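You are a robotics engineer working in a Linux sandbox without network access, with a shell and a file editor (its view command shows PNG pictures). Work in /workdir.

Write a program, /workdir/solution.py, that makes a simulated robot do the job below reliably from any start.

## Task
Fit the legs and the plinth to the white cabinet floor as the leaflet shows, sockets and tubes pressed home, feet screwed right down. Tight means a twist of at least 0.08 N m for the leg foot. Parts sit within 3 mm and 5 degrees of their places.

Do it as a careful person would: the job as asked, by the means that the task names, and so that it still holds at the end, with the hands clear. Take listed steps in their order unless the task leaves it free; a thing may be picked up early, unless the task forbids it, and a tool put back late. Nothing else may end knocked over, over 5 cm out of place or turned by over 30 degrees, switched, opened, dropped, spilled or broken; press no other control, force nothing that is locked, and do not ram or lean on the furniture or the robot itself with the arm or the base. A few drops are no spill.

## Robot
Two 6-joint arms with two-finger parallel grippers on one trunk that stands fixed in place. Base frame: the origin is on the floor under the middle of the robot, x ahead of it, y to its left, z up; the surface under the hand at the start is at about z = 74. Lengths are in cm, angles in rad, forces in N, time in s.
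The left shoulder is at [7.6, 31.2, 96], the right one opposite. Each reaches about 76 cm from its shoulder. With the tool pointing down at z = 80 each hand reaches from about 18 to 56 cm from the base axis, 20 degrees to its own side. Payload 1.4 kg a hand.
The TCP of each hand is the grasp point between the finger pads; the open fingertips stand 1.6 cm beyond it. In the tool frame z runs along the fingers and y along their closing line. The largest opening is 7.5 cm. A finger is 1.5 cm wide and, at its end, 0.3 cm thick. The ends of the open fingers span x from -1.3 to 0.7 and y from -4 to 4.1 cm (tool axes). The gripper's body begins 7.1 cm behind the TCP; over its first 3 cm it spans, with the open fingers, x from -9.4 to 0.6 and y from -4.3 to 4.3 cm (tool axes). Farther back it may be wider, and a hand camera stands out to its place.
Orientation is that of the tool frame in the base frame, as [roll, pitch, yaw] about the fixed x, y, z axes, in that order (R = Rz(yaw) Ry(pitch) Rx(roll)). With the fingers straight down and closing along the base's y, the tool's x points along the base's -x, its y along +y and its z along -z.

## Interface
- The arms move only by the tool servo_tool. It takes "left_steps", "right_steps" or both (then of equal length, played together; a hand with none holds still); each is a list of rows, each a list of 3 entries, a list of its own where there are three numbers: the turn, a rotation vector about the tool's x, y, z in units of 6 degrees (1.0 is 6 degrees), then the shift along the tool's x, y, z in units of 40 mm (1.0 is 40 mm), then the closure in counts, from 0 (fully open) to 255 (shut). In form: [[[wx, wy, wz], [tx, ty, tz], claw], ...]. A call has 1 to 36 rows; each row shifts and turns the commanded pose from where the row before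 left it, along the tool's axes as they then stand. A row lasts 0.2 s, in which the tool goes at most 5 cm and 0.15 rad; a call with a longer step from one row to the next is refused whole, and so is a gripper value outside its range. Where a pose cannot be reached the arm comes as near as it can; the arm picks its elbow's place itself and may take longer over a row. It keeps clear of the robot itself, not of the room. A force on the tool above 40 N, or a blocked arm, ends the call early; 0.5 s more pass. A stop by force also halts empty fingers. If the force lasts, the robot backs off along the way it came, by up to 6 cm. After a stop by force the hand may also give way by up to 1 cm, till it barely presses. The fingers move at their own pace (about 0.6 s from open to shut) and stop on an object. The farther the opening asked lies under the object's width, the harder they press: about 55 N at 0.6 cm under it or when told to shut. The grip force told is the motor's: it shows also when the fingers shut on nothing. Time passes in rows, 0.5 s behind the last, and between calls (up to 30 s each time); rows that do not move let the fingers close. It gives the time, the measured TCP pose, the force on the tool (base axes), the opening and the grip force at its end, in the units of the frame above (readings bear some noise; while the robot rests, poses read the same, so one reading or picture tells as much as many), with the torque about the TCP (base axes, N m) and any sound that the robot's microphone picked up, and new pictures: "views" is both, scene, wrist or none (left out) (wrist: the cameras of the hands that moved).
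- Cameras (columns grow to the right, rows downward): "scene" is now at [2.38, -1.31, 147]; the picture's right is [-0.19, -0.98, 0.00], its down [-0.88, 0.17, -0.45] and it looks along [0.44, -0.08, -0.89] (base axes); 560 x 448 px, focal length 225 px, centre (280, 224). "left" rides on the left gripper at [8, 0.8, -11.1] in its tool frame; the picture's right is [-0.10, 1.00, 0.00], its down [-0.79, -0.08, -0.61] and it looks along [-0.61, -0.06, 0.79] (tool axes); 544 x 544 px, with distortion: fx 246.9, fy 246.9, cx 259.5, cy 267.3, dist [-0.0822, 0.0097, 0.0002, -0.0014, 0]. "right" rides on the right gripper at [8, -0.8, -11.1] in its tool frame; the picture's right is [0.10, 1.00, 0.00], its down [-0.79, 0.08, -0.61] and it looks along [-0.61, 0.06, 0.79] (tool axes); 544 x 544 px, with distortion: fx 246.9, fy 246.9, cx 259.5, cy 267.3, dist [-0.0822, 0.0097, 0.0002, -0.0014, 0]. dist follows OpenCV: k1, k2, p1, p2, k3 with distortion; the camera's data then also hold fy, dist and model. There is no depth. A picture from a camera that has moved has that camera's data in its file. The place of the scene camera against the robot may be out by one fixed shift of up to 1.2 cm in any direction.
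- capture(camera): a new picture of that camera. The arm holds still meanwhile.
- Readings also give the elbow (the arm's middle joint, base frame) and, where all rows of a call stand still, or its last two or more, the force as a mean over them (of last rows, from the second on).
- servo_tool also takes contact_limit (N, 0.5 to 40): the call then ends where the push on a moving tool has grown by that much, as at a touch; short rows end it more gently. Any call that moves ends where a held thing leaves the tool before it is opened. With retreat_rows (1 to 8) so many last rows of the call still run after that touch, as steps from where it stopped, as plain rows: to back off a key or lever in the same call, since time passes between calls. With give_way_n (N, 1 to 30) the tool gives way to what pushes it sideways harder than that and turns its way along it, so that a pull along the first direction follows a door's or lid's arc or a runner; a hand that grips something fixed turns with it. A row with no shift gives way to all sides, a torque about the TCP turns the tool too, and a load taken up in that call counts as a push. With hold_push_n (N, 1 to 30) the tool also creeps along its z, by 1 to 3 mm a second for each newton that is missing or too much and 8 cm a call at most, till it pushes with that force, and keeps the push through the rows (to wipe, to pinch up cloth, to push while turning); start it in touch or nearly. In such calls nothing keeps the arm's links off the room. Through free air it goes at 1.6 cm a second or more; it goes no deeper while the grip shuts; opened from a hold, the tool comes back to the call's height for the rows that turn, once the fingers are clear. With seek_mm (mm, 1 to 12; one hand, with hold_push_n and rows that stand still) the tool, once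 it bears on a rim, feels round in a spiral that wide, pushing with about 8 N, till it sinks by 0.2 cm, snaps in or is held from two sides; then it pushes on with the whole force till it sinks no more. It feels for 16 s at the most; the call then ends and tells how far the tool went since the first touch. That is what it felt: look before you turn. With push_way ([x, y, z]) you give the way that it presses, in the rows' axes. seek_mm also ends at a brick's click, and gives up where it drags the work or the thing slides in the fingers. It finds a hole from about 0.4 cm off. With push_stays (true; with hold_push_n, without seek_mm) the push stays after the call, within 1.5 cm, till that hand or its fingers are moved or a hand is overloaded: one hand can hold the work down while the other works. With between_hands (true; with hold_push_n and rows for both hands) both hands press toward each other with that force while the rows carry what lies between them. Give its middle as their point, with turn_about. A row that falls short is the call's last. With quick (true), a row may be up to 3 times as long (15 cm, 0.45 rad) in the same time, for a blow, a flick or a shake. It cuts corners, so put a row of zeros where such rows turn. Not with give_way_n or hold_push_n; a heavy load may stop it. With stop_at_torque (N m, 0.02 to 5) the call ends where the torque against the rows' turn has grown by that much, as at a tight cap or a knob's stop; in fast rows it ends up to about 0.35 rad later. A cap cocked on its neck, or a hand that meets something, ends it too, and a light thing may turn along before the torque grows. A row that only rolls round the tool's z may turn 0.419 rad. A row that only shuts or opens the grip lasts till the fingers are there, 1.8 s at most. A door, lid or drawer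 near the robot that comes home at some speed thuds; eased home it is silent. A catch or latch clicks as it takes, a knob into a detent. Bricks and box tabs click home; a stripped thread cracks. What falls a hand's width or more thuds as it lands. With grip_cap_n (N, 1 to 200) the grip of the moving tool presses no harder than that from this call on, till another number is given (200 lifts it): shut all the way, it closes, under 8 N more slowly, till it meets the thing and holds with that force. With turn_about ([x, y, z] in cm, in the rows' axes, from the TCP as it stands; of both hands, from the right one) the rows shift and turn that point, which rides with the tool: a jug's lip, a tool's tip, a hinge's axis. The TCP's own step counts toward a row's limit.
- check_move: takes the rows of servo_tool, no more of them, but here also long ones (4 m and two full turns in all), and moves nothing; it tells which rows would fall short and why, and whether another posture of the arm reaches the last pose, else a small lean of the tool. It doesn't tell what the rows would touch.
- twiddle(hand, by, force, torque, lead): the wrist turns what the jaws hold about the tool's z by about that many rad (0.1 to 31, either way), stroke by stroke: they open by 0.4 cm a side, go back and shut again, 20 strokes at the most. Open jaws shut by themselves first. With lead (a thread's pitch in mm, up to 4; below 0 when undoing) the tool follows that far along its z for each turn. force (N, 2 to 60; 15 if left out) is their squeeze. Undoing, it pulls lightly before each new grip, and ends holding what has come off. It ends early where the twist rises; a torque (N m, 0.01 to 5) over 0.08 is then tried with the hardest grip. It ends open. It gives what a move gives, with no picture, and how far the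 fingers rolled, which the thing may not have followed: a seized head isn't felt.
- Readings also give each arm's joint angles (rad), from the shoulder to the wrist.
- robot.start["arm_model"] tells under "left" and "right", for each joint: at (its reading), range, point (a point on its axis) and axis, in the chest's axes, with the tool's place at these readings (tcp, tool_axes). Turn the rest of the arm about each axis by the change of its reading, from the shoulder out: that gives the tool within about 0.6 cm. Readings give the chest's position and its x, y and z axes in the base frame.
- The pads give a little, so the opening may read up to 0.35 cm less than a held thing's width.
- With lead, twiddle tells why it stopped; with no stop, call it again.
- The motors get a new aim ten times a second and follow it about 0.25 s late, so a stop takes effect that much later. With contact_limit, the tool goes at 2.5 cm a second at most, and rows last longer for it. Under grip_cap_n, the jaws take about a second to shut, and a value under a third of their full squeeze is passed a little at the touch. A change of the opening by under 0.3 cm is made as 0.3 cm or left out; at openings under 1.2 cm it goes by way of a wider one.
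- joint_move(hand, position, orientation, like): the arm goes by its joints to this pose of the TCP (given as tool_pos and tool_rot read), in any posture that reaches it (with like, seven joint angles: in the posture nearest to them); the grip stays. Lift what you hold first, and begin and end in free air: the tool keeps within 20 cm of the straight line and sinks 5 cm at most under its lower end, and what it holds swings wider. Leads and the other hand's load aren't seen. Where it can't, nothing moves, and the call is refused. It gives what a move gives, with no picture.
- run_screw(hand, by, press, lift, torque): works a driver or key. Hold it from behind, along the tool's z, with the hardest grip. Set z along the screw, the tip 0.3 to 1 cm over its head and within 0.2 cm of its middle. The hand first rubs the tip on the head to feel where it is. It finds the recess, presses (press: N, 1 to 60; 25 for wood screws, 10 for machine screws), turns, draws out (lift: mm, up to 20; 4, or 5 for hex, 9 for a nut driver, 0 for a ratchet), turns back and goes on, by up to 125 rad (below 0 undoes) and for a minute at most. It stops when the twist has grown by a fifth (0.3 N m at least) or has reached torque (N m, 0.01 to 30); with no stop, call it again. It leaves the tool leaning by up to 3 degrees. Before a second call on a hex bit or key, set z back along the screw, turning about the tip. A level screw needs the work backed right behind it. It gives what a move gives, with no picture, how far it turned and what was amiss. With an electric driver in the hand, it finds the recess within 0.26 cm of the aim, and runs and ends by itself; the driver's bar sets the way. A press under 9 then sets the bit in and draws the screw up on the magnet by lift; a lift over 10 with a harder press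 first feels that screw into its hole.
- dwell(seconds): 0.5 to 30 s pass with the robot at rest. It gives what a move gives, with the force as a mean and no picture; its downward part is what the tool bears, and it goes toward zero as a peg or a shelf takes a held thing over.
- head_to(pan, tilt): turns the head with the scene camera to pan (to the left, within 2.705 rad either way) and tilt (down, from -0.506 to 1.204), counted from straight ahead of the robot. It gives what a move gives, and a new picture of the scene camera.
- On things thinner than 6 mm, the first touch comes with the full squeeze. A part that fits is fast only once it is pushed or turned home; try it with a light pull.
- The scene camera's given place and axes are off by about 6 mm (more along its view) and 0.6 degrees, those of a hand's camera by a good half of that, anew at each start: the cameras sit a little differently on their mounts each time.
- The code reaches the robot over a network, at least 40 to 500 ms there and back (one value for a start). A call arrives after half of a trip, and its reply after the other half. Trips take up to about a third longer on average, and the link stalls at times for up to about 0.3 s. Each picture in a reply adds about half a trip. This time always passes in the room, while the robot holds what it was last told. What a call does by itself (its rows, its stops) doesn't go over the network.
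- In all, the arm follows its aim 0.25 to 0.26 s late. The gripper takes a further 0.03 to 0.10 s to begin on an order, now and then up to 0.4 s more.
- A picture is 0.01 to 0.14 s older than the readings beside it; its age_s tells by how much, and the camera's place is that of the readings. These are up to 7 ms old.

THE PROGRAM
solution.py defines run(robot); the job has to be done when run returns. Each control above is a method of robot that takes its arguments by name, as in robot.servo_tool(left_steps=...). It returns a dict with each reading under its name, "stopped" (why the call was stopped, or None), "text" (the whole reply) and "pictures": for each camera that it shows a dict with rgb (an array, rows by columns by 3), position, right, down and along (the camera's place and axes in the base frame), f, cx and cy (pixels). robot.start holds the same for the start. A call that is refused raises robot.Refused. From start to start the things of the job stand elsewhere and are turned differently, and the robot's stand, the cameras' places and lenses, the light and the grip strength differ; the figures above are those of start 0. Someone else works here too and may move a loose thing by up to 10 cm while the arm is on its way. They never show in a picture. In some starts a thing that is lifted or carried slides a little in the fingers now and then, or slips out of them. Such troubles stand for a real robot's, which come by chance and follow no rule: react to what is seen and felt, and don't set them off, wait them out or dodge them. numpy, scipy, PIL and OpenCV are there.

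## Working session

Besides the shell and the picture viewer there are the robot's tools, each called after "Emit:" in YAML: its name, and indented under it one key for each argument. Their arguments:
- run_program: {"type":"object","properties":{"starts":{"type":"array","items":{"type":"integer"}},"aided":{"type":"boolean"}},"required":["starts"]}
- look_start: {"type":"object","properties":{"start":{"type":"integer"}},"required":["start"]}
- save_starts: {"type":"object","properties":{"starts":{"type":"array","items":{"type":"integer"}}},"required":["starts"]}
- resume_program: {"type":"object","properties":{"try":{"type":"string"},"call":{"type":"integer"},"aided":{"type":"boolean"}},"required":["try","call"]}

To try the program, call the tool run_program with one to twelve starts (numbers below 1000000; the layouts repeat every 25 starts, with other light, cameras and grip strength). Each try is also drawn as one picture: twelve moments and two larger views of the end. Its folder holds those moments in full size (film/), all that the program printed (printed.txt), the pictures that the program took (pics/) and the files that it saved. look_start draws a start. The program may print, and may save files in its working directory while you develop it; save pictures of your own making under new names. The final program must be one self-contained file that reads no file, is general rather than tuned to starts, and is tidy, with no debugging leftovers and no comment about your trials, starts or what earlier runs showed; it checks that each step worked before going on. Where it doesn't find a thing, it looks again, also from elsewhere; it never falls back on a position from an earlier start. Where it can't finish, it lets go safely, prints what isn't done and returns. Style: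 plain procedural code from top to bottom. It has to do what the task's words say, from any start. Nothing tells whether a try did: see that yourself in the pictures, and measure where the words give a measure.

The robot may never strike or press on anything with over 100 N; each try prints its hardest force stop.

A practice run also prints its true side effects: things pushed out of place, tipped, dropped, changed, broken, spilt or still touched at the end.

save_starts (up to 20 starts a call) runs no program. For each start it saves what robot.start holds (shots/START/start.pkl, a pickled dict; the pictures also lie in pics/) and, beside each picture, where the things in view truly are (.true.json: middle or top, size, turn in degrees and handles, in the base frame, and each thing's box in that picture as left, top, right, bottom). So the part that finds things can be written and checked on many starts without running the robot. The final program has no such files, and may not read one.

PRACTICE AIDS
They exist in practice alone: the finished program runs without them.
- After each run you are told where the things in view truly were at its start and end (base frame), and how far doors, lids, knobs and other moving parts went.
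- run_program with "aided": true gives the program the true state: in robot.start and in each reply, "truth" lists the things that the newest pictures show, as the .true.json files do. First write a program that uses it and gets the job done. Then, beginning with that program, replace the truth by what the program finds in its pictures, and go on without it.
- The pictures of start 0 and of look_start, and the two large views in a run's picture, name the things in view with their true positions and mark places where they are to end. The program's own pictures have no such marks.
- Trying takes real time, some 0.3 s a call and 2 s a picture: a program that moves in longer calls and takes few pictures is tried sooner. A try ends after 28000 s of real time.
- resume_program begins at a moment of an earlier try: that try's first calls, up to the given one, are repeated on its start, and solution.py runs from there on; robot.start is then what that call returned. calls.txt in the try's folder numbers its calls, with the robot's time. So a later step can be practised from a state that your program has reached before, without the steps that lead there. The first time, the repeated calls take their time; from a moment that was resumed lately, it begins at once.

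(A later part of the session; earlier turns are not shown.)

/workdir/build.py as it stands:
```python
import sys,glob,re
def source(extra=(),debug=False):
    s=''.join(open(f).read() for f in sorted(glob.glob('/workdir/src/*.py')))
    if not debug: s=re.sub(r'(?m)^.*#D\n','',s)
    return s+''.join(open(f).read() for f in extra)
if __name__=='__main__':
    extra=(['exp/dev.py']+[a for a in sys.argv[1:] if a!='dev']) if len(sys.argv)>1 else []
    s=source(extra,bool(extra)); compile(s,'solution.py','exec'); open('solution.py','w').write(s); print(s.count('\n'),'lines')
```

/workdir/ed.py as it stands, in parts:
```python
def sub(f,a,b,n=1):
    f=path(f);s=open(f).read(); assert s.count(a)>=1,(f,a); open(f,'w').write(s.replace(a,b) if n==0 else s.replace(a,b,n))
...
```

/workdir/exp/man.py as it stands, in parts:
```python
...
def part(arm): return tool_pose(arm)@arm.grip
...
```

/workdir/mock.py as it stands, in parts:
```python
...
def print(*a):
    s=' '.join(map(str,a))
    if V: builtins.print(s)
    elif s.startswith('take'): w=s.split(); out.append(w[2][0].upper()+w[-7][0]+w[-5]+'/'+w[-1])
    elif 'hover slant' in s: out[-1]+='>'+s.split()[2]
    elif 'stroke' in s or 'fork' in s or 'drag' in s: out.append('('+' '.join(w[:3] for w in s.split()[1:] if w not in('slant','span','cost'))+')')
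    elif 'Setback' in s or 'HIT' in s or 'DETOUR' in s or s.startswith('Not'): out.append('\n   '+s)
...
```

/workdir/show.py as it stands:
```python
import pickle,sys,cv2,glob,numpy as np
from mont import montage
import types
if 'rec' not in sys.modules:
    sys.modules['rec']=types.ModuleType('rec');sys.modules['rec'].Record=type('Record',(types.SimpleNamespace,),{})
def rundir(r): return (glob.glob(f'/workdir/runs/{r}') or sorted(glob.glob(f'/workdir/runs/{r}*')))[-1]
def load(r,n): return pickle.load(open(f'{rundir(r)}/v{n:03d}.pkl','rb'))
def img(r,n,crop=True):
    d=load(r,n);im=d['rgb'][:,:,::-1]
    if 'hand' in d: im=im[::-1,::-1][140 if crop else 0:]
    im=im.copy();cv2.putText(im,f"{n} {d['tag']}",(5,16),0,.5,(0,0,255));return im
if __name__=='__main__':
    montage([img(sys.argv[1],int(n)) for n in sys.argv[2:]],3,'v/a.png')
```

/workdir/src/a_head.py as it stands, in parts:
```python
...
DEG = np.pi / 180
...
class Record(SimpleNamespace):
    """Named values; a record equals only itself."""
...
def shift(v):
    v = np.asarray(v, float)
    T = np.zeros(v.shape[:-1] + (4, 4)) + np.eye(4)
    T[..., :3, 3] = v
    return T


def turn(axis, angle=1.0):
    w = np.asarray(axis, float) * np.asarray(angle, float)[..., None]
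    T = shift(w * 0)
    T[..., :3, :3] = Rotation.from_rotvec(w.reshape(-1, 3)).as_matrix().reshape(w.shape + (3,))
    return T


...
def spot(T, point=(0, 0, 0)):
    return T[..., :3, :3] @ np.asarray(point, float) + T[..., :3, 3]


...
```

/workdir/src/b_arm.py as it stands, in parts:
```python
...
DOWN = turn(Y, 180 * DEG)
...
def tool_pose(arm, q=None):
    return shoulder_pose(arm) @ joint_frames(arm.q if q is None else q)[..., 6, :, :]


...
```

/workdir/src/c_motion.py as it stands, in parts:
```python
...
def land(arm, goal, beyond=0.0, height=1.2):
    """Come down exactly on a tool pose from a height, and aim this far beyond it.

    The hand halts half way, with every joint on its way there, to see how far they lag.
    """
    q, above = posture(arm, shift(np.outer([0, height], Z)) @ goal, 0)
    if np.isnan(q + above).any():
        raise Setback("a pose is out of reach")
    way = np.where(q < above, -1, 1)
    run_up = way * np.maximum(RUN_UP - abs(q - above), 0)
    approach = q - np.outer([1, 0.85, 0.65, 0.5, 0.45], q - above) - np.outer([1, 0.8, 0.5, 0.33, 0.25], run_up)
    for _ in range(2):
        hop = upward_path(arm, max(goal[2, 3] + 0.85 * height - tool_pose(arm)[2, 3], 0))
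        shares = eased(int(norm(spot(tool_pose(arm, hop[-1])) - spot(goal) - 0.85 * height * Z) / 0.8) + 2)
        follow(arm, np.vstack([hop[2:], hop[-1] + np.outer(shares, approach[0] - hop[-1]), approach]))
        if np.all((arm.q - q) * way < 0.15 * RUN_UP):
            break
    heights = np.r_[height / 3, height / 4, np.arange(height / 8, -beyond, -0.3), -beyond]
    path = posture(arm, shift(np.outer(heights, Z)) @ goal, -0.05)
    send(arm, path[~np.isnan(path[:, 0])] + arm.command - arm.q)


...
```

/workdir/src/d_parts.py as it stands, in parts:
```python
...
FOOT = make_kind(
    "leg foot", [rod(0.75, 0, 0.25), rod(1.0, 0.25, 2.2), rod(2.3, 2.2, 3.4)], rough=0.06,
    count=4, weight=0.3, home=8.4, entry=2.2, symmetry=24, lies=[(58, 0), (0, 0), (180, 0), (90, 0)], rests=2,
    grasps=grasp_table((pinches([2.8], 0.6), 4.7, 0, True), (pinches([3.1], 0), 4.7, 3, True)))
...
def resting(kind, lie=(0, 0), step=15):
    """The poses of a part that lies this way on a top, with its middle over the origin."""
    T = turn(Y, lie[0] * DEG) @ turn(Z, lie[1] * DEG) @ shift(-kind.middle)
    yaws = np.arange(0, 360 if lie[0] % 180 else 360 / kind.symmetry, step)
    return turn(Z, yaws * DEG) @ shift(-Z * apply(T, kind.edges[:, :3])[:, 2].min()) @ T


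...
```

View /workdir/v/b.png

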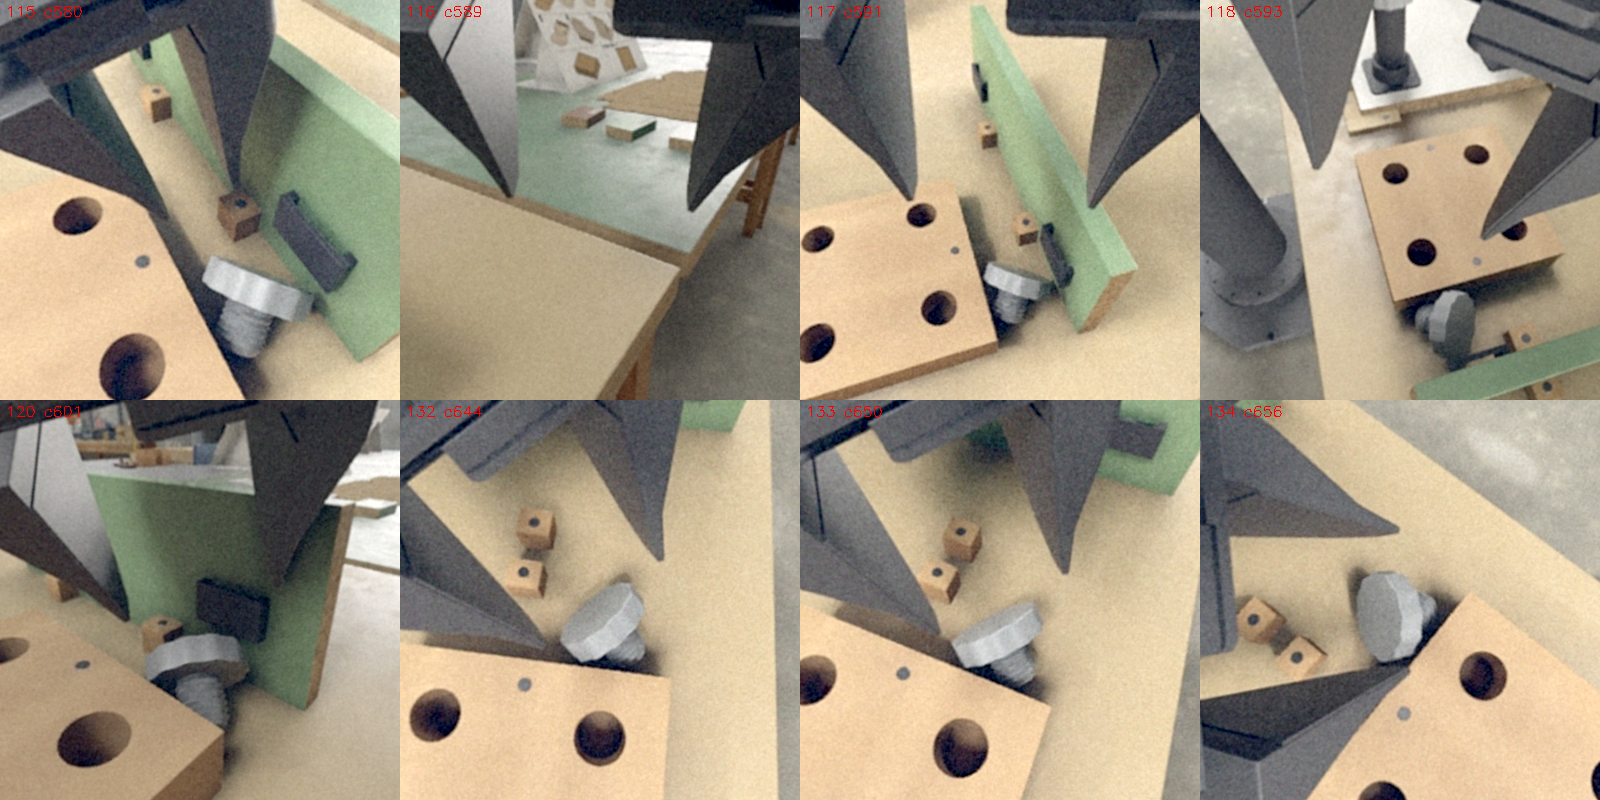

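View /workdir/v/a.png

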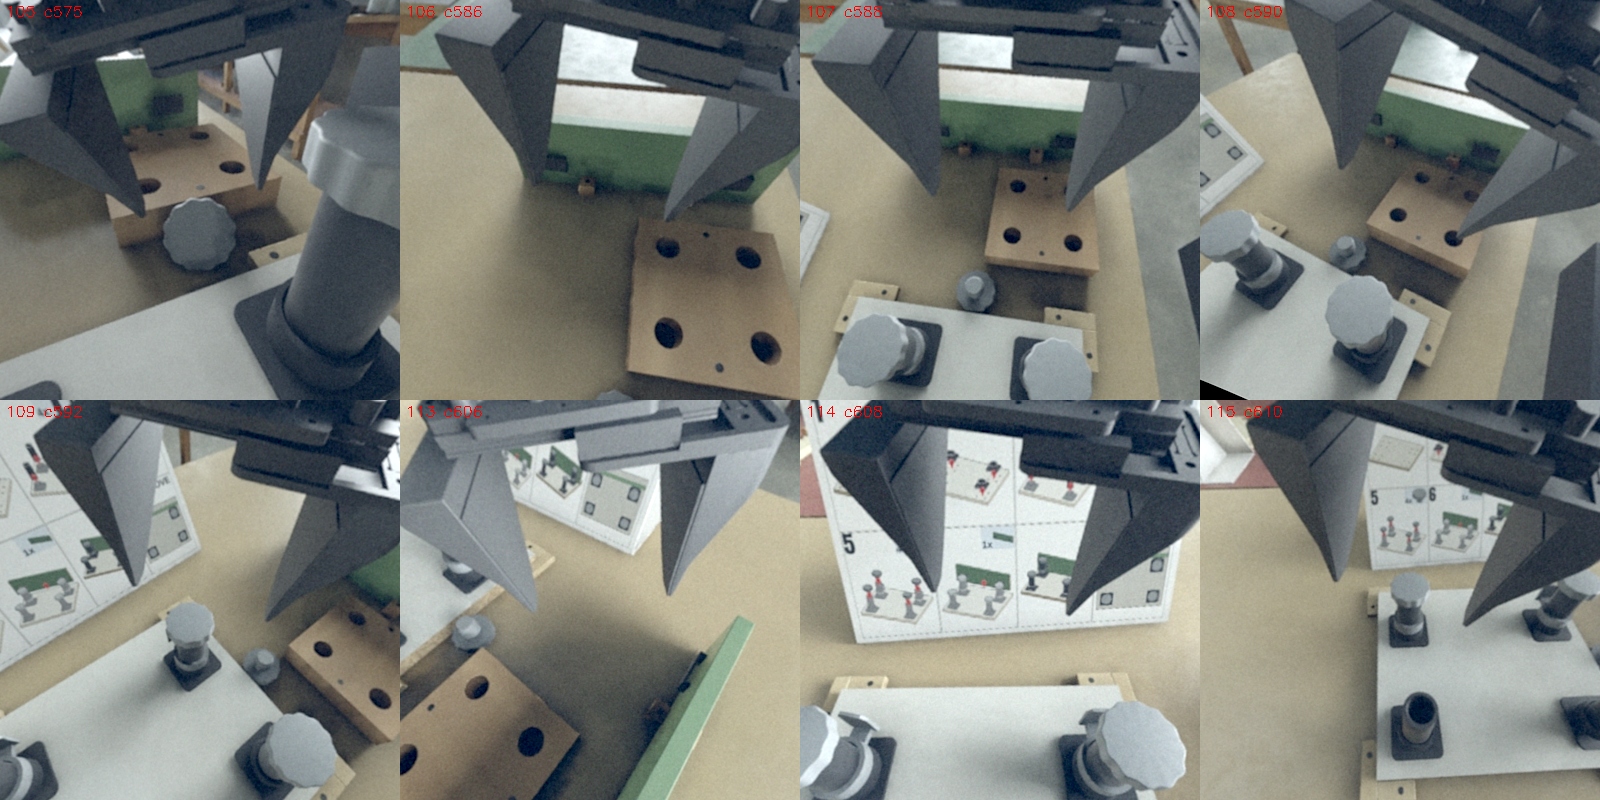

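```bash
cd /workdir; cat src/d_parts.py; cat off.py | head -40
```

```text
# ---------------------------------------------------------------- shapes
# A shape is a table of upright prisms: middle (3), half sizes (3), corner radius, bore radius.

def rod(radius, bottom, top, bore=0.0, x=0.0, y=0.0):
    return [x, y, (bottom + top) / 2, radius, radius, (top - bottom) / 2, radius, bore]


def box(xs, ys, zs, corner=0.0):
    spans = np.array([xs, ys, zs], float)
    return [*spans.mean(1), *abs(spans[:, 1] - spans[:, 0]) / 2, corner, 0.0]


def distance(shape, points):
    """Signed distance of points from a shape."""
    x, y, z = (abs(points[..., k, None] - shape[:, k]) for k in range(3))
    u, v = x - shape[:, 3] + shape[:, 6], y - shape[:, 4] + shape[:, 6]
    side = np.where((u > 0) & (v > 0), np.sqrt(u * u + v * v), np.maximum(u, v)) - shape[:, 6]
    if shape[:, 7].any():
        side = np.where(shape[:, 7] > 0, np.maximum(side, shape[:, 7] - np.sqrt(x * x + y * y)), side)
    up = z - shape[:, 5]
    return np.where((side > 0) & (up > 0), np.sqrt(side * side + up * up), np.maximum(side, up)).min(-1)


def blocked(shape, points, eye):
    """Which of the lines from points to the eye pass through the shape."""
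    start = points[:, None] - shape[:, :3]
    way = unit(eye - points)[:, None] + 1e-9
    walls = (np.array([-1, 1])[:, None, None, None] * (shape[:, 3:6] - 0.02) - start) / way
    enter = np.maximum(walls.min(0).max(-1), 0)
    leave = np.minimum(walls.max(0).min(-1), norm(eye - points, axis=1)[:, None])
    flat = np.sum(way[..., :2] ** 2, -1)
    nearest = -np.sum(start[..., :2] * way[..., :2], -1) / flat
    beside = np.sum(start[..., :2] ** 2, -1) - nearest ** 2 * flat

    def length_within(radius):
        half = np.sqrt(np.maximum(radius ** 2 - beside, 0) / flat)
        return np.maximum(np.minimum(leave, nearest + half) - np.maximum(enter, nearest - half), 0)

    outer = norm(shape[:, 3:5] - shape[:, 6:7], axis=1) + shape[:, 6] - 0.02
    rounded = (shape[:, 6] > 0) & (shape[:, 6] < shape[:, 3])
    return (length_within(outer - 0.15 * rounded) - length_within(shape[:, 7] + 0.02) > 0.03).any(1)


def ticks(low, high, gap):
    count = max(int(round(abs(high - low) / gap)), 1)
    return low + (np.arange(count) + 0.5) * (high - low) / count


def sharp_edges(shape, gap):
    """Points and directions (6) along the outer edges of a shape."""
    edges = []
    for index, (x, y, z, a, b, h, corner, bore) in enumerate(shape):
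        rim, own = [], []
        for sign in (-1, 1):
            if corner < a:
                rim += [[t, sign * b, 1, 0] for t in ticks(corner - a, a - corner, gap)]
                rim += [[sign * a, t, 0, 1] for t in ticks(corner - b, b - corner, gap)]
            if corner == 0:
                own += [[x + sign * a, y + s * b, t, 0, 0, 1] for s in (-1, 1) for t in ticks(z - h, z + h, gap)]
        for radius, u, v in ((corner, a - corner, b - corner), (bore, 0, 0)):
            for angle in ticks(0, 2 * np.pi, gap / radius) if radius else ():
                c, s = np.cos(angle), np.sin(angle)
                rim.append([np.sign(c) * u + radius * c, np.sign(s) * v + radius * s, -s, c])
        own = np.array(own + [[x + u, y + v, level, c, s, 0] for u, v, c, s in rim for level in (z - h, z + h)])
        others = np.delete(shape, index, 0)
        edges.append(own[distance(others, own[:, :3]) > 0.01] if len(others) else own)
    return np.vstack(edges)


def outline(kind, eye):
    """The edges and contours of a part that an eye sees, in the part's own frame."""
    edges = [kind.edges]
    for x, y, z, a, _, h, corner, _ in kind.shape:
        away = np.hypot(eye[0] - x, eye[1] - y)
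        if corner == a < away:
            levels = ticks(z - h, z + h, kind.gap)
            for angle in np.arctan2(eye[1] - y, eye[0] - x) + np.array([-1, 1]) * np.arccos(a / away):
                edges.append([x + a * np.cos(angle), y + a * np.sin(angle), 0, 0, 0, 1]
                             + np.outer(levels, [0, 0, 1, 0, 0, 0]))
    edges = np.vstack(edges)
    return edges[~blocked(kind.shape, edges[:, :3], eye)]


def rims(prism, bore=False):
    """Points round the lower and the upper rim of a prism, or of its bore."""
    angles = ticks(0, 2 * np.pi, np.pi / 8)
    ways = np.c_[np.cos(angles), np.sin(angles), 0 * angles]
    rim = prism[7] * ways if bore else np.sign(ways) * (prism[3:6] - prism[6]) + prism[6] * ways
    return prism[:3] + np.array([rim - prism[5] * Z, rim + prism[5] * Z])


def make_kind(name, pieces, gap=0.25, rough=0.0, berth=1.3, **facts):
    """gap: the spacing of the points along its edges; rough: how far its true edges stray from them."""
    shape = np.array(pieces, float)
    low, high = (shape[:, :3] - shape[:, 3:6]).min(0), (shape[:, :3] + shape[:, 3:6]).max(0)
    return Record(name=name, shape=shape, gap=gap, rough=rough, berth=berth, edges=sharp_edges(shape, gap), low=low, high=high,
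                  middle=(low + high) / 2, size=norm(high - low) / 2, height=high[2], **facts)


# ---------------------------------------------------------------- the parts and the bench

TABLE_HEIGHT = 74.0
FLOOR_TOP = 1.8
FLOOR_HALF = np.array([13.0, 15.0])
LEGS = np.array([[5.2, -10.5, 0], [5.2, 10.5, 0], [-8.5, -10.5, 0], [-8.5, 10.5, 0]])
PEGS = [(x, y) for x in (-2.1, 2.1) for y in (-2.1, 2.1)]
HOLES = np.array([leg + [x, y, FLOOR_TOP] for leg in LEGS for x, y in PEGS])
HOLE_RADIUS = 0.4
PITCH = 0.3


def pinches(heights, depth, sides=24):
    """Tool poses that pinch a part across its axis, from so many sides and at all slants."""
    height, around, slant = (a.ravel() for a in np.meshgrid(heights, np.arange(sides) / sides, np.arange(72) * 5))
    return (shift(np.outer(height, Z)) @ turn(Z, around * 2 * np.pi) @ turn(Y, slant * DEG)
            @ shift([0.1 + 0.4 * depth, 0, depth - 0.85]))


def edge_grips():
    """Tool poses that take the plinth by its upper edge."""
    along, slant, height = (a.ravel() for a in np.meshgrid(np.arange(-6, 7), np.arange(-50, 51, 5), [7.5, 8.5]))
    poses = shift(np.outer(along, Y) + np.outer(height, Z) + 0.8 * X) @ turn(X, slant * DEG)
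    return [(poses @ turn(Z, side * 90 * DEG) @ DOWN, 1.6, (along / 2) ** 2 + height - 7.5, True) for side in (-1, 1)]


def grasp_table(*sets):
    """Each set gives tool poses, the width they hold, their drawback and whether they can fit the part."""
    poses = np.concatenate([entry[0] for entry in sets])
    widths, drawbacks, fitting = (np.concatenate([np.broadcast_to(entry[k], len(entry[0])) for entry in sets])
                                  for k in (1, 2, 3))
    return Record(poses=poses, widths=widths, drawbacks=drawbacks, fitting=fitting)


# home: height of a part's underside once it is fitted; entry: how far above that it first
# meets its seat; lies: lean and roll of the ways it can lie; rests: how many of these are
# safe to put it down in; symmetry: like turns about its axis.
SOCKET = make_kind(
    "leg socket", [rod(2.05, 1.25, 3.05, 1.75), box((-2.9, 2.9), (-2.9, 2.9), (0.85, 1.25), 0.7)]
    + [rod(0.3, 0, 0.85, x=x, y=y) for x, y in PEGS],
    count=4, weight=0.3, home=0.95, entry=0.85, symmetry=4, lies=[(0, 0), (62, 0), (117, 0), (180, 0)], rests=1,
    grasps=grasp_table((pinches([2.35], 0), 4.1, 0, True)))
TUBE = make_kind(
    "leg tube", [rod(1.6, 5.4, 8.4, 1.26), rod(1.6, 0.25, 5.4), rod(1.41, 0, 0.25)],
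    count=4, weight=0.4, home=2.2, entry=1.8, symmetry=24, lies=[(0, 0), (90, 0), (180, 0)], rests=2,
    grasps=grasp_table((pinches([4.2, 5.6, 7.0], 0.25), 3.2, 0, True), (pinches([1.6], 0.25), 3.2, 0, False)))
CLIP = make_kind(
    "plinth clip", [rod(2.05, 0, 1.6, 1.65), box((1.9, 3.05), (-0.9, 0.9), (0, 0.4)),
                    box((3.05, 3.35), (-1.3, 1.3), (0, 3.4))],
    count=2, weight=0.1, home=4.0, entry=6.6, symmetry=1,
    lies=[(0, 0), (90, 0), (90, 76), (90, -76), (161, 0)], rests=1,
    grasps=grasp_table((pinches([1.25], 0), 4.1, 0, True),
                       (shift(3.2 * X) @ turn(Z, 90 * DEG) @ pinches([2.7], 0, sides=2), 0.3, 3, False)))
FOOT = make_kind(
    "leg foot", [rod(0.75, 0, 0.25), rod(1.0, 0.25, 2.2), rod(2.3, 2.2, 3.4)], rough=0.06,
    count=4, weight=0.3, home=8.4, entry=2.2, symmetry=24, lies=[(58, 0), (0, 0), (180, 0), (90, 0)], rests=2,
    grasps=grasp_table((pinches([2.8], 0.6), 4.7, 0, True), (pinches([3.1], 0), 4.7, 3, True)))
PLINTH = make_kind(
    "plinth board", [box((0, 1.6), (-15, 15), (0, 9.8))]
    + [box((-0.7, 0), (y - 2.05, y + 2.05), (3.0, 5.2)) for y in (-10.5, 10.5)], gap=0.4,
    count=1, weight=3.0, home=1.8, entry=2.65, symmetry=1, lies=[(0, 0)], rests=0, grasps=grasp_table(*edge_grips()))
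SMALL_PARTS = [SOCKET, TUBE, CLIP, FOOT]
END_FOR_END = shift(TUBE.height * Z) @ turn(X, np.pi)

FLOOR = make_kind("cabinet floor", [box((-13, 13), (-15, 15), (0, FLOOR_TOP))], gap=2)
FLOOR_FACE = make_kind("floor's upper face", [box((-13, 13), (-15, 15), (FLOOR_TOP, FLOOR_TOP))], gap=0.8)
STOPS = make_kind("floor's stops", [box((9 * x, 15 * x), (11 * y, 17 * y), (0, 1.2))
                                    for x in (-1, 1) for y in (-1, 1)], gap=2)
BLOCK = make_kind("block", [[x, y, 1.5, 3, 3, 1.5, 0, 1.2] for x in (-4, 4) for y in (-4, 4)]
                  + [box((-7, 7), (-1, 1), (0, 3)), box((-1, 1), (-7, 7), (0, 3))], gap=0.5, symmetry=4)
RACK = make_kind("rack", [box((x - 0.75, x + 0.75), (y - 0.75, y + 0.75), (0, 2.5))
                          for x in (-1.15, 2.75) for y in (-6, 6)])
LEAFLET = make_kind("leaflet", [box((0.68 * z, 19), (-21.5, 21.5), (max(z - 1.5, 0), z + 1.5))
                                for z in range(0, 28, 3)], gap=4, symmetry=1)
TRUNK = make_kind("robot's trunk", [box((-20, 15), (-41, 41), (87.5, 89))], gap=4, berth=3.0)


def make_thing(kind, pose):
    """seat: the leg it sits on; fast: pressed or screwed home; mouth: how sure a tube's open end is."""
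    return Record(kind=kind, pose=pose, seat=None, fast=False, mouth=0.0, presses=0, stray=0.0)


def resting(kind, lie=(0, 0), step=15):
    """The poses of a part that lies this way on a top, with its middle over the origin."""
    T = turn(Y, lie[0] * DEG) @ turn(Z, lie[1] * DEG) @ shift(-kind.middle)
    yaws = np.arange(0, 360 if lie[0] % 180 else 360 / kind.symmetry, step)
    return turn(Z, yaws * DEG) @ shift(-Z * apply(T, kind.edges[:, :3])[:, 2].min()) @ T


def middle(thing):
    return spot(thing.pose, thing.kind.middle)


import build,pickle,json,time,sys,glob
from show import load,rundir,img,montage
import builtins
exec(build.source(['exp/dev.py'],True));print=builtins.print
job.bench=[];job.leeway=0.4;np.set_printoptions(precision=2,suppress=True,linewidth=200)
def getview(r,n,state=True):
    d=load(r,n);K=d['lens'];v=make_view(dict(rgb=d['rgb'],f=K[0,0],cx=K[0,2],cy=K[1,2],dist=d['dist']),d['pose']);v.d=d;v.n=n
    if state:
        vars(job).update(d['job']);DEV.F=d['F'];DEV.truth=d['truth'];rekind()
        for t in DEV.truth: DEV.all[t['name'], tuple(t['centre'])] = t
    if 'hand' in d: v.arm=[a for a in d['job']['arms'] if a.name==d['hand']][0];v.tool=d['tool'];v.holes=d['holes'];v.share=v.chi=0;'mask_hand' in globals() and mask_hand(v)
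    return v
def zoom(v,c,half=3.5,N=400,gamma=.7):
    o=spot(v.pose);z=unit(np.array(c,float)-o);x=unit(np.cross(z,Z+1e-3*X));y=np.cross(z,x)
    w=SimpleNamespace(pose=frame(x,y,z,o),dist=np.zeros(5));f=N/2/half*norm(c-o);w.lens=np.array([[f,0,N/2],[0,f,N/2],[0,0,1]])
    g=(np.arange(N)-N/2)/f;P=o+10*(z+g[None,:,None]*x+g[:,None,None]*y)
    im=cv2.remap(v.rgb,project(v,P).astype(np.float32),None,cv2.INTER_CUBIC);lo,hi=np.percentile(im,[.5,99.9])
    w.im=np.ascontiguousarray((np.clip((im-lo*.9)/(hi-lo*.9),0,1)**gamma*255).astype(np.uint8)[:,:,::-1]);return w
def dots(w,P,col=(0,0,255)):
    for u in project(w,np.array(P,float).reshape(-1,3)): cv2.circle(w.im,tuple((np.clip(u,-1e4,1e4)*16).astype(int).tolist()),12,col,-1,cv2.LINE_AA,4)
def ortho(v,z,x0,x1,y0,y1,ppc,grid=5):
    xs=np.arange(x1,x0,-1/ppc);ys=np.arange(y1,y0,-1/ppc)
    im=sample(v.rgb,project(v,plane_grid(xs,ys,z)));im=np.ascontiguousarray(((im/255).clip(0,1)**.75*255).astype(np.uint8)[:,:,::-1])
    for x in np.arange(np.ceil(x0/grid)*grid,x1,grid):
        cv2.putText(im,'%g'%x,(0,int((x1-x)*ppc)+4),0,.35,(255,0,0))
        for y in np.arange(np.ceil(y0/grid)*grid,y1,grid): cv2.circle(im,(int(round((y1-y)*ppc)),int(round((x1-x)*ppc))),1,(0,0,255),-1)
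    for y in np.arange(np.ceil(y0/grid)*grid,y1,grid): cv2.putText(im,'%g'%y,(int((y1-y)*ppc)-10,10),0,.35,(255,0,0))
    return im

def draw(w,kind,T,col=(0,0,255)): dots(w,apply(T,outline(kind,spot(inv(T),spot(w.pose)))[:,:3]),col)

def gettrace(r):
    f=open(rundir(r)+'/trace.pk','rb');L=[]
    while True:
        try: L.append(SimpleNamespace(**pickle.load(f)))
        except EOFError: return L

def alltraces(pat):
    for d in sorted(glob.glob(f'/workdir/runs/{pat}/trace.pk')):
        f=open(d,'rb');T=[]
```

```bash
cd /workdir; cat src/i_look.py | sed -n 95,219p; grep -n "def spun" -A8 src/*.py | cut -d- -f3- ; grep -n "def lean" -A4 src/*.py | cut -d- -f3-
```

```text
    eyes, chosen = np.array([spot(option.pose) for option in options]), []
    while len(chosen) < most:
        gains = np.minimum(worth, need) @ need
        best = options[gains.argmax()]
        if gains.max() < 0.1 + 0.008 * len(points):
            break
        if best.checked:
            chosen.append(best)
            need = np.maximum(need - worth[gains.argmax()], 0)
            worth[norm(eyes - spot(best.pose), axis=1) < 7] = 0
        else:
            best.checked = True
            worth[gains.argmax()] = seen(best.arm.sample_view, best.pose)
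    for option in sorted(chosen, key=lambda option: (option.arm.side, -option.arm.side * option.q[0])):
        ready_fingers(option.arm, 7.5)
        travel(option.arm, tool_pose(option.arm, option.q), picture=True)
        views.append(chart(mask_arms(hand_view(option.arm))))


def table_in_reach():
    grid = MAP[::15, ::15][job.table_top[::15, ::15]] + 0.5 * Z
    in_reach = np.min([norm(grid - spot(arm.shoulder), axis=1) for arm in job.arms], 0) < 80
    return grid[in_reach & (grid[:, 0] < 32) & (abs(grid[:, 1]) < 58)]


def survey(views, centre=(0, 0, 0), radius=np.inf):
    """Find the loose parts round a place anew, with a closer look at what is in doubt."""
    def within(points):
        return norm((points - centre)[..., :2], axis=-1) < radius

    grid = table_in_reach()
    look_at(grid[within(grid)], Z, min(2 * radius, 32), views, 9)
    stale = [thing for kind in SMALL_PARTS for thing in loose(kind) if within(middle(thing))]
    job.things = [thing for thing in job.things if thing not in stale]
    kept = loose(TUBE)
    faces = [(place, Z) for place in find_parts(views, job.table_top & widened(within(MAP), 2), strict=True)]
    region = np.any([norm(MAP - place, axis=2) < 5 for place, _ in faces], 0)
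    for tube in (tube for tube in loose(TUBE) if tube not in kept):
        judge_mouth(tube, views)
        if tube.mouth < 1:
            ends = [(spot(tube.pose), -tube.pose[:3, 2]), (spot(tube.pose, TUBE.height * Z), tube.pose[:3, 2])]
            faces.append(max(ends, key=lambda end: end[1] @ (Z - X)))
    if faces:
        print('  closer', np.array(faces)[:, 0].round().astype(int).tolist())  #D
        known, count = loose(TUBE), len(views)
        look_at(*np.swapaxes(faces, 0, 1), 18, views, 7)
        find_parts(views, region)
        for tube in loose(TUBE):
            judge_mouth(tube, views[count:] if tube in known else views)
    survey_note()  #D


def missing(kind):
    return sum(thing.kind is kind for thing in job.things) < kind.count


def loose(kind):
    return [thing for thing in job.things if thing.kind is kind and thing.seat is None]


def note_plinth(views):
    """Note anew where the plinth stands, if these views show it."""
    known, job.things = job.things, []
    pose = find_plinth(views)
    job.things = known if pose is None else [make_thing(PLINTH, pose)]


def first_look():
    job.things, job.bench = [], []
    find_work_frame()
    views = [scene_view()]
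    dump(views[0])  #D
    for arm in job.arms:
        views += calibrate_arm(arm)
        arm.sample_view = Record(**{key: vars(views[-1])[key] for key in ("free", "lens", "dist")})
    find_bench(views)
    note_plinth(views)
    look_at(table_in_reach(), Z, 32, views, 9)
    note_plinth(views)
    job.bench += [make_thing(RACK, plinth.pose) for plinth in job.things]
    survey(views)


def cover(view, thing):
    """How well a thing's silhouette is filled with a part's colours, from -1 to 1."""
    signs = part_signs(view, [thing])[silhouette(view, thing.kind.shape, thing.pose) > 0]
    return signs.sum() / (abs(signs).sum() + 10)


def close_look(arm, thing):
    """Set a loose part's pose right from above, unless it is hidden. Tells whether all is about as it was planned."""
    view = chart(hand_view(arm))
    if thing.kind is not PLINTH and in_sight(view, apply(thing.pose, thing.kind.edges[:, :3]), [thing]).mean() < 0.25:
        print('  hidden')  #D
        return True
    tilts = 4 * (thing.kind is FOOT)
    pose, share = fit(view, thing.kind, thing.pose, spread([0.35, 0.35, 0.01], [tilts, tilts, 6]), [thing])
    change, thing.pose = step_to(thing.pose, pose), pose
    print(f'  close v{DEV.n - 1} {share:.2f} cover {cover(view, thing):.2f} cal {view.holes} {view.share:.2f} {view.chi:.0f}', mmdeg(change), versus(thing.kind, pose))  #D
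    if share < (0.35 if thing.kind is PLINTH else np.interp(cover(view, thing), [-1, 0.3, 0.7, 0.9], [0.75, 0.35, 0.35, 0.25])):
        job.things.remove(thing)
        raise Setback(f"the {thing.kind.name} is not where it was")
    known = len(job.things)
    find_parts([view], norm(MAP - middle(thing), axis=2) < 9, strict=True)
    turned = thing.kind is TUBE and judge_mouth(thing, [view])
    return len(job.things) == known and not turned and norm(change[:3]) < 0.8 and norm(change[3:]) < 7 * DEG


def look_in_hand(arm):
    """See how the load sits in the fingers: about as it was taken, slid down a little, or otherwise."""
    view, kind = hand_view(arm), arm.load.kind
    pose = view.tool @ arm.grip
    tool_axes, own_axes = (np.kron(np.eye(2), T[:3, :3].T) for T in (view.tool, pose))
    snug, slack = (np.r_[spread(shifts, turns) @ tool_axes, spread([0, 0, 0.02 * kind.height], [0, 0, spin]) @ own_axes]
                   for shifts, turns, spin in [([0.09, 0.06, 0.09], [0.7, 0.5, 0.7], 3), ([0.35, 0.06, 0.35], [2, 6, 2], 6)])
    fits = [fit(view, kind, shift(-sunk * Z) @ pose, steps, [arm.load]) for sunk, steps in [(0, snug), (0.5, 1.3 * snug), (0, slack)]]
    print(f'  in hand v{DEV.n - 1} cal {view.holes} {view.share:.2f} {view.chi:.0f}', *('%.2f' % f[1] for f in fits), *((mmdeg(step_to(pose, f[0])), versus(kind, f[0])) for f in [fits[np.argmax(np.array([f[1] for f in fits]) - [0, 0.06, 0.18])]]))  #D
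    pose, share = fits[np.argmax(np.array([share for _, share in fits]) - [0, 0.06, 0.18])]
    if share > 0.3:
        arm.grip, arm.load.pose = inv(view.tool) @ pose, pose
        if pose[2, 2] > 0.9 and upside_down(arm.load, [view]):
            arm.grip = arm.grip @ END_FOR_END
            raise Setback("the leg tube is upside down")


src/g_find.py:113:def spun(kind, pose, degrees):
    """A pose turned about the upright through the thing's middle."""
    centre = shift(spot(pose, kind.middle))
    return centre @ turn(Z, np.asarray(degrees) * DEG) @ inv(centre) @ pose


def find_large(views, kind, colour, yaws):
    """The pose of a large upright thing whose colour stands out on the table, or None."""
    signs = [np.clip(colour(*np.float32(view.looks)), -1, 1) * view.weight * widened(job.table_top, -2) for view in views]
src/a_head.py:82:def lean(T):
    return np.arccos(np.clip(T[..., 2, 2], -1, 1))


def jacobian(function, x, h=1e-4):
```

```bash
cd /workdir; cat runs/0[2-5]*/log.txt runs/0[345]*/printed.txt 2>/dev/null | grep -E "left the tool|slipped" | grep Setback | sed -E 's/.*Setback with (leg |plinth )?([a-z]+).*/\2/' | sort | uniq -c; ls -d runs/0[2-5]*_start* | wc -l; grep -h -A3 " short " runs/0[345]*/log.txt | grep -E " short | shut [0-9]|in the way|landed" | sed -E 's/ +/ /g; s/\|.*//' | awk '{printf "%s;", substr($0, index($0,$4))} END {print ""}' | cut -c1-10 >/dev/null; python3 - <<'EOF'
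import glob,re,numpy as np
L=[]
for f in sorted(glob.glob('/workdir/runs/0[345]*/log.txt')):
    t=open(f).read().split('\n')
    for i,l in enumerate(t):
        m=re.search(r'^\s*\d+\s+\d+\s+(shut [\d.]+|landed) \[([-\d. ]+)\|',l)
        if m:
            d=np.array(m[2].split(),float)
            if np.linalg.norm(d)>4: L.append((f.split('/')[-2],m[1],d.tolist(),[x[10:60].strip() for x in t[i+1:i+4] if 'Setback' in x or 'STOP' in x]))
print(len(L))
for l in L: print(*l)
EOF
```

```text
      1 <run_path>.Setback: a move was stopped: stopped in row 20 (right hand): the held thing left the tool; the commanded pose is now the measured one
      1 <run_path>.Setback: a move was stopped: stopped in row 24 (right hand): the held thing left the tool; the commanded pose is now the measured one
      4 board
      2 foot
     11 tube
146
103
030_start19 landed [2.8, -2.2, 3.3] []
030_start19 landed [-5.9, -2.1, -7.1] []
030_start19 landed [-3.3, -0.7, -3.2] ['STOP 4 stopped in row 4 (left hand): the held']
030_start19 landed [1.0, -1.1, 6.1] []
030_start19 landed [1.5, -0.9, 3.7] []
030_start19 landed [1.3, -1.1, 6.7] []
030_start19 landed [3.5, -0.6, 10.5] []
030_start19 landed [2.0, -0.9, 4.5] []
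030_start32 landed [0.5, 0.6, 4.0] []
030_start32 landed [0.1, 0.6, 5.8] []
030_start32 landed [-4.4, -0.7, -6.0] []
030_start32 landed [-6.2, 1.8, -17.2] ['STOP 20 stopped in row 20 (left hand): the arm', 'Setback a move was stopped in row 20 (left hand):']
030_start44 shut 3.06 [0.9, 1.4, 3.8] []
030_start44 landed [4.0, -0.1, 15.8] []
030_start7 landed [1.7, 0.5, 4.3] []
030_start7 landed [0.2, -0.2, 4.0] []
030_start7 landed [-0.1, -0.7, 4.9] []
030_start7 shut 3.09 [1.3, -1.1, 5.3] []
030_start7 landed [-3.4, 1.2, -14.2] []
030_start7 landed [-2.3, 1.5, -6.5] []
030_start7 landed [-3.4, 1.0, -15.0] ['STOP 20 stopped in row 20 (left hand): the arm', 'Setback a move was stopped in row 20 (left hand):']
031_start19 landed [0.2, -0.5, 6.2] []
031_start19 landed [1.7, -1.2, 5.8] []
031_start19 landed [-4.4, -2.2, -4.6] []
031_start24 landed [1.1, -0.2, 4.0] []
031_start24 landed [1.4, -0.4, 5.4] []
031_start44 landed [2.3, 0.8, 6.1] []
031_start44 landed [1.8, 0.4, 5.7] []
031_start44 landed [0.6, -1.0, 4.7] []
031_start44 landed [1.4, -1.4, 4.3] []
031_start44 landed [0.3, 1.0, 4.2] []
031_start44 landed [2.1, -0.6, 6.4] []
031_start69 landed [1.8, -1.7, 4.8] []
031_start69 landed [1.6, 0.7, 4.2] []
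031_start69 landed [5.2, -1.1, 7.9] []
031_start7 landed [-1.9, 1.3, -3.5] []
032_start11 shut 3.13 [7.0, 2.5, 11.0] []
032_start15 shut 0.0 [5.7, 2.1, 23.3] ['Setback with leg foot 4: the fingers missed the le']
032_start17 shut 3.06 [1.9, -0.2, 5.6] []
032_start17 shut 3.1 [2.8, -0.4, 5.8] []
032_start17 shut 0.0 [15.2, -2.4, 50.3] ['Setback with leg tube 3: the fingers missed the le', 'STOP 9 stopped in row 6 (right hand): the held']
032_start19 shut 3.97 [3.1, 0.3, 5.1] []
032_start19 shut 3.07 [-3.3, -2.3, -3.7] []
032_start19 shut 3.1 [0.7, 0.5, 4.5] []
032_start19 landed [2.3, 1.9, 7.5] []
032_start19 landed [3.0, -0.6, 8.8] []
032_start19 landed [2.7, -0.8, 4.3] []
032_start19 shut 0.19 [1.8, -2.1, 2.9] []
032_start19 landed [0.9, -1.3, 4.2] []
032_start19 landed [1.2, 0.3, 4.1] []
032_start19 shut 3.84 [2.4, 0.2, 5.0] []
032_start21 shut 3.88 [1.1, 2.3, 4.9] []
032_start21 shut 3.08 [2.3, 2.1, 2.6] []
032_start21 shut 4.64 [4.7, -1.2, 5.7] []
032_start5 shut 3.12 [1.9, 1.0, 3.6] []
032_start5 shut 4.69 [2.3, -1.0, 3.6] []
032_start5 shut 4.71 [2.4, -0.5, 6.6] []
032_start5 shut 1.47 [1.8, -0.4, 4.3] []
032_start6 shut 3.0 [-3.8, 1.8, -2.3] []
032_start8 shut 3.07 [1.9, 0.2, 5.5] []
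032_start8 shut 3.98 [2.6, -1.0, 3.3] []
032_start8 shut 4.63 [-5.8, -1.7, 6.2] []
033_start17 shut 3.89 [-1.0, -1.2, -4.0] []
033_start17 shut 3.1 [0.5, 0.0, -4.0] []
033_start17 shut 3.89 [1.3, -0.2, -5.0] []
033_start17 shut 1.48 [-1.7, 0.1, -6.6] []
033_start36 shut 3.13 [-2.0, 0.2, -3.8] []
033_start36 shut 3.1 [-1.4, 0.5, -6.0] []
033_start36 shut 3.13 [3.8, 0.1, -3.0] []
033_start36 shut 4.62 [-0.9, 3.3, -6.8] []
033_start48 shut 4.64 [-4.2, 0.0, -6.6] []
034_start32 landed [1.3, -0.4, 5.4] []
034_start32 shut 3.09 [-0.7, 0.3, -4.1] []
034_start50 shut 3.98 [2.9, -2.2, -5.7] []
034_start52 shut 4.64 [-2.1, -2.6, -5.8] []
034_start57 landed [0.1, 1.0, 4.4] []
035_start32 landed [0.9, -0.3, 5.6] []
035_start32 landed [1.9, -0.7, 3.8] []
036_start32 landed [1.3, 0.2, 5.7] []
036_start32 landed [2.0, 1.1, 4.6] []
036_start32 shut 3.11 [-2.4, 0.9, -4.9] ['STOP 6 stopped in row 6 (left hand): the held', 'Setback with leg tube 4: a move was stopped in row']
036_start32 shut 3.98 [3.2, -0.8, -2.4] []
042_start100 shut 3.07 [-2.3, 0.3, -4.0] []
042_start100 shut 4.66 [-1.6, 0.7, -3.7] []
042_start100 shut 1.47 [-2.4, 0.7, -7.0] []
042_start106 shut 4.68 [-1.3, 0.6, -5.0] []
042_start108 shut 4.73 [-1.2, -4.2, 3.7] []
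042_start217 shut 3.89 [3.3, 4.3, 3.5] []
042_start217 shut 3.89 [-0.3, -0.3, -5.3] []
042_start242 shut 3.88 [4.8, 3.9, 4.3] []
042_start257 landed [0.7, 0.3, 4.2] []
042_start257 landed [0.9, 1.4, 4.0] []
042_start257 landed [1.0, 0.2, 4.3] []
042_start257 landed [1.2, 0.9, 4.1] []
042_start257 landed [-2.6, 2.4, -9.4] []
042_start271 shut 3.98 [-0.3, 1.4, -4.3] []
050_start132 landed [2.0, -0.1, 6.1] []
050_start132 landed [1.8, 0.8, 4.5] []
050_start132 landed [-0.2, 1.3, 3.8] []
050_start141 shut 3.07 [-1.1, 2.3, -3.6] []
050_start144 landed [1.1, 0.4, 5.4] []
050_start144 landed [2.9, -1.4, 3.9] []
050_start144 landed [-1.6, -0.1, -3.7] []
```

```bash
cd /workdir; python3 - <<'EOF'
import glob,re,numpy as np
L=[]
for f in sorted(glob.glob('/workdir/runs/0[345]*/log.txt')):
    t=open(f).read().split('\n')
    for a,b in zip(t,t[1:]):
        if ' short [' in a and ' short [' in b:
            L.append(tuple(round(float(np.linalg.norm(np.array(re.search(r'\[([-\d. ]+)\|',x)[1].split(),float))),1) for x in (a,b)))
print(len(L),sorted(L,key=lambda x:-x[1])[:12])
EOF
cat > /tmp/p.py <<'EOF'
from ed import *
sub('c','''    for _ in range(2):
        short = norm(spot(goal) - spot(tool_pose(arm)))
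        if short > 1.6:''','''    for most in (1.6, 1.1):
        short = norm(spot(goal) - spot(tool_pose(arm)))
        if short > most:''')
sub('d','''def grasp_table(*sets):
    """Each set gives tool poses, the width they hold, their drawback and whether they can fit the part."""
    poses = np.concatenate([entry[0] for entry in sets])
    widths, drawbacks, fitting = (np.concatenate([np.broadcast_to(entry[k], len(entry[0])) for entry in sets])
                                  for k in (1, 2, 3))
    return Record(poses=poses, widths=widths, drawbacks=drawbacks, fitting=fitting)
''','''def face_grips():
    """Tool poses that take a lying foot's plate by its faces, at the top, where no finger fits beside it."""
    around, side = (a.ravel() * DEG for a in np.meshgrid(np.arange(135, 226, 7.5), [-90, 90]))
    return turn(Z, around) @ shift([2.8, 0, 2.8]) @ turn(Y, -90 * DEG) @ turn(Z, side + 90 * DEG) @ shift(0.1 * X)


def grasp_table(*sets):
    """Each set gives tool poses, the width they hold, their drawback and whether they can fit the part."""
    poses = np.concatenate([entry[0] for entry in sets])
    widths, drawbacks, fitting = (np.concatenate([np.broadcast_to(entry[k], len(entry[0])) for entry in sets])
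                                  for k in (1, 2, 3))
    return Record(poses=poses, widths=widths, drawbacks=drawbacks, fitting=fitting)
''')
EOF
cat ed.py; python3 - <<'EOF'
exec(open('/workdir/off.py').read())
around, side = (a.ravel() * DEG for a in np.meshgrid([180], [0, 180]))
G=turn(Z, around) @ shift([2.8, 0, 2.8]) @ turn(Y, -90 * DEG) @ turn(Z, side + 90 * DEG) @ shift(0.1 * X)
print(G); print(resting(FOOT,(58,0))[0]@G); print(DOWN)
EOF
```

```text
58 [(33.1, 28.3), (28.8, 26.8), (15.8, 14.4), (5.6, 9.1), (3.8, 7.6), (6.8, 7.4), (6.0, 6.9), (12.1, 6.7), (7.8, 6.6), (3.8, 6.5), (5.2, 6.3), (3.3, 6.0)]
def sub(f,a,b,n=1):
    f=path(f);s=open(f).read(); assert s.count(a)>=1,(f,a); open(f,'w').write(s.replace(a,b) if n==0 else s.replace(a,b,n))
def between(f,a,b,new):
    f=path(f);s=open(f).read(); i=s.index(a); j=s.index(b,i) if b else len(s); open(f,'w').write(s[:i]+new+s[j:])
def path(f):
    import glob
    return glob.glob(f'/workdir/src/{f}_*.py')[0] if len(f)==1 else f
[[[-0.   0.   1.  -2.8]
  [-1.  -0.  -0.  -0.1]
  [ 0.  -1.   0.   2.8]
  [ 0.   0.   0.   1. ]]

 [[ 0.  -0.   1.  -2.8]
  [ 1.   0.  -0.   0.1]
  [-0.   1.   0.   2.8]
  [ 0.   0.   0.   1. ]]]
[[[ 0.   -0.85  0.53 -0.55]
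  [-1.   -0.   -0.   -0.1 ]
  [ 0.   -0.53 -0.85  4.64]
  [ 0.    0.    0.    1.  ]]

 [[-0.    0.85  0.53 -0.55]
  [ 1.    0.   -0.    0.1 ]
  [-0.    0.53 -0.85  4.64]
  [ 0.    0.    0.    1.  ]]]
[[-1.  0.  0.  0.]
 [ 0.  1.  0.  0.]
 [-0.  0. -1.  0.]
 [ 0.  0.  0.  1.]]
```

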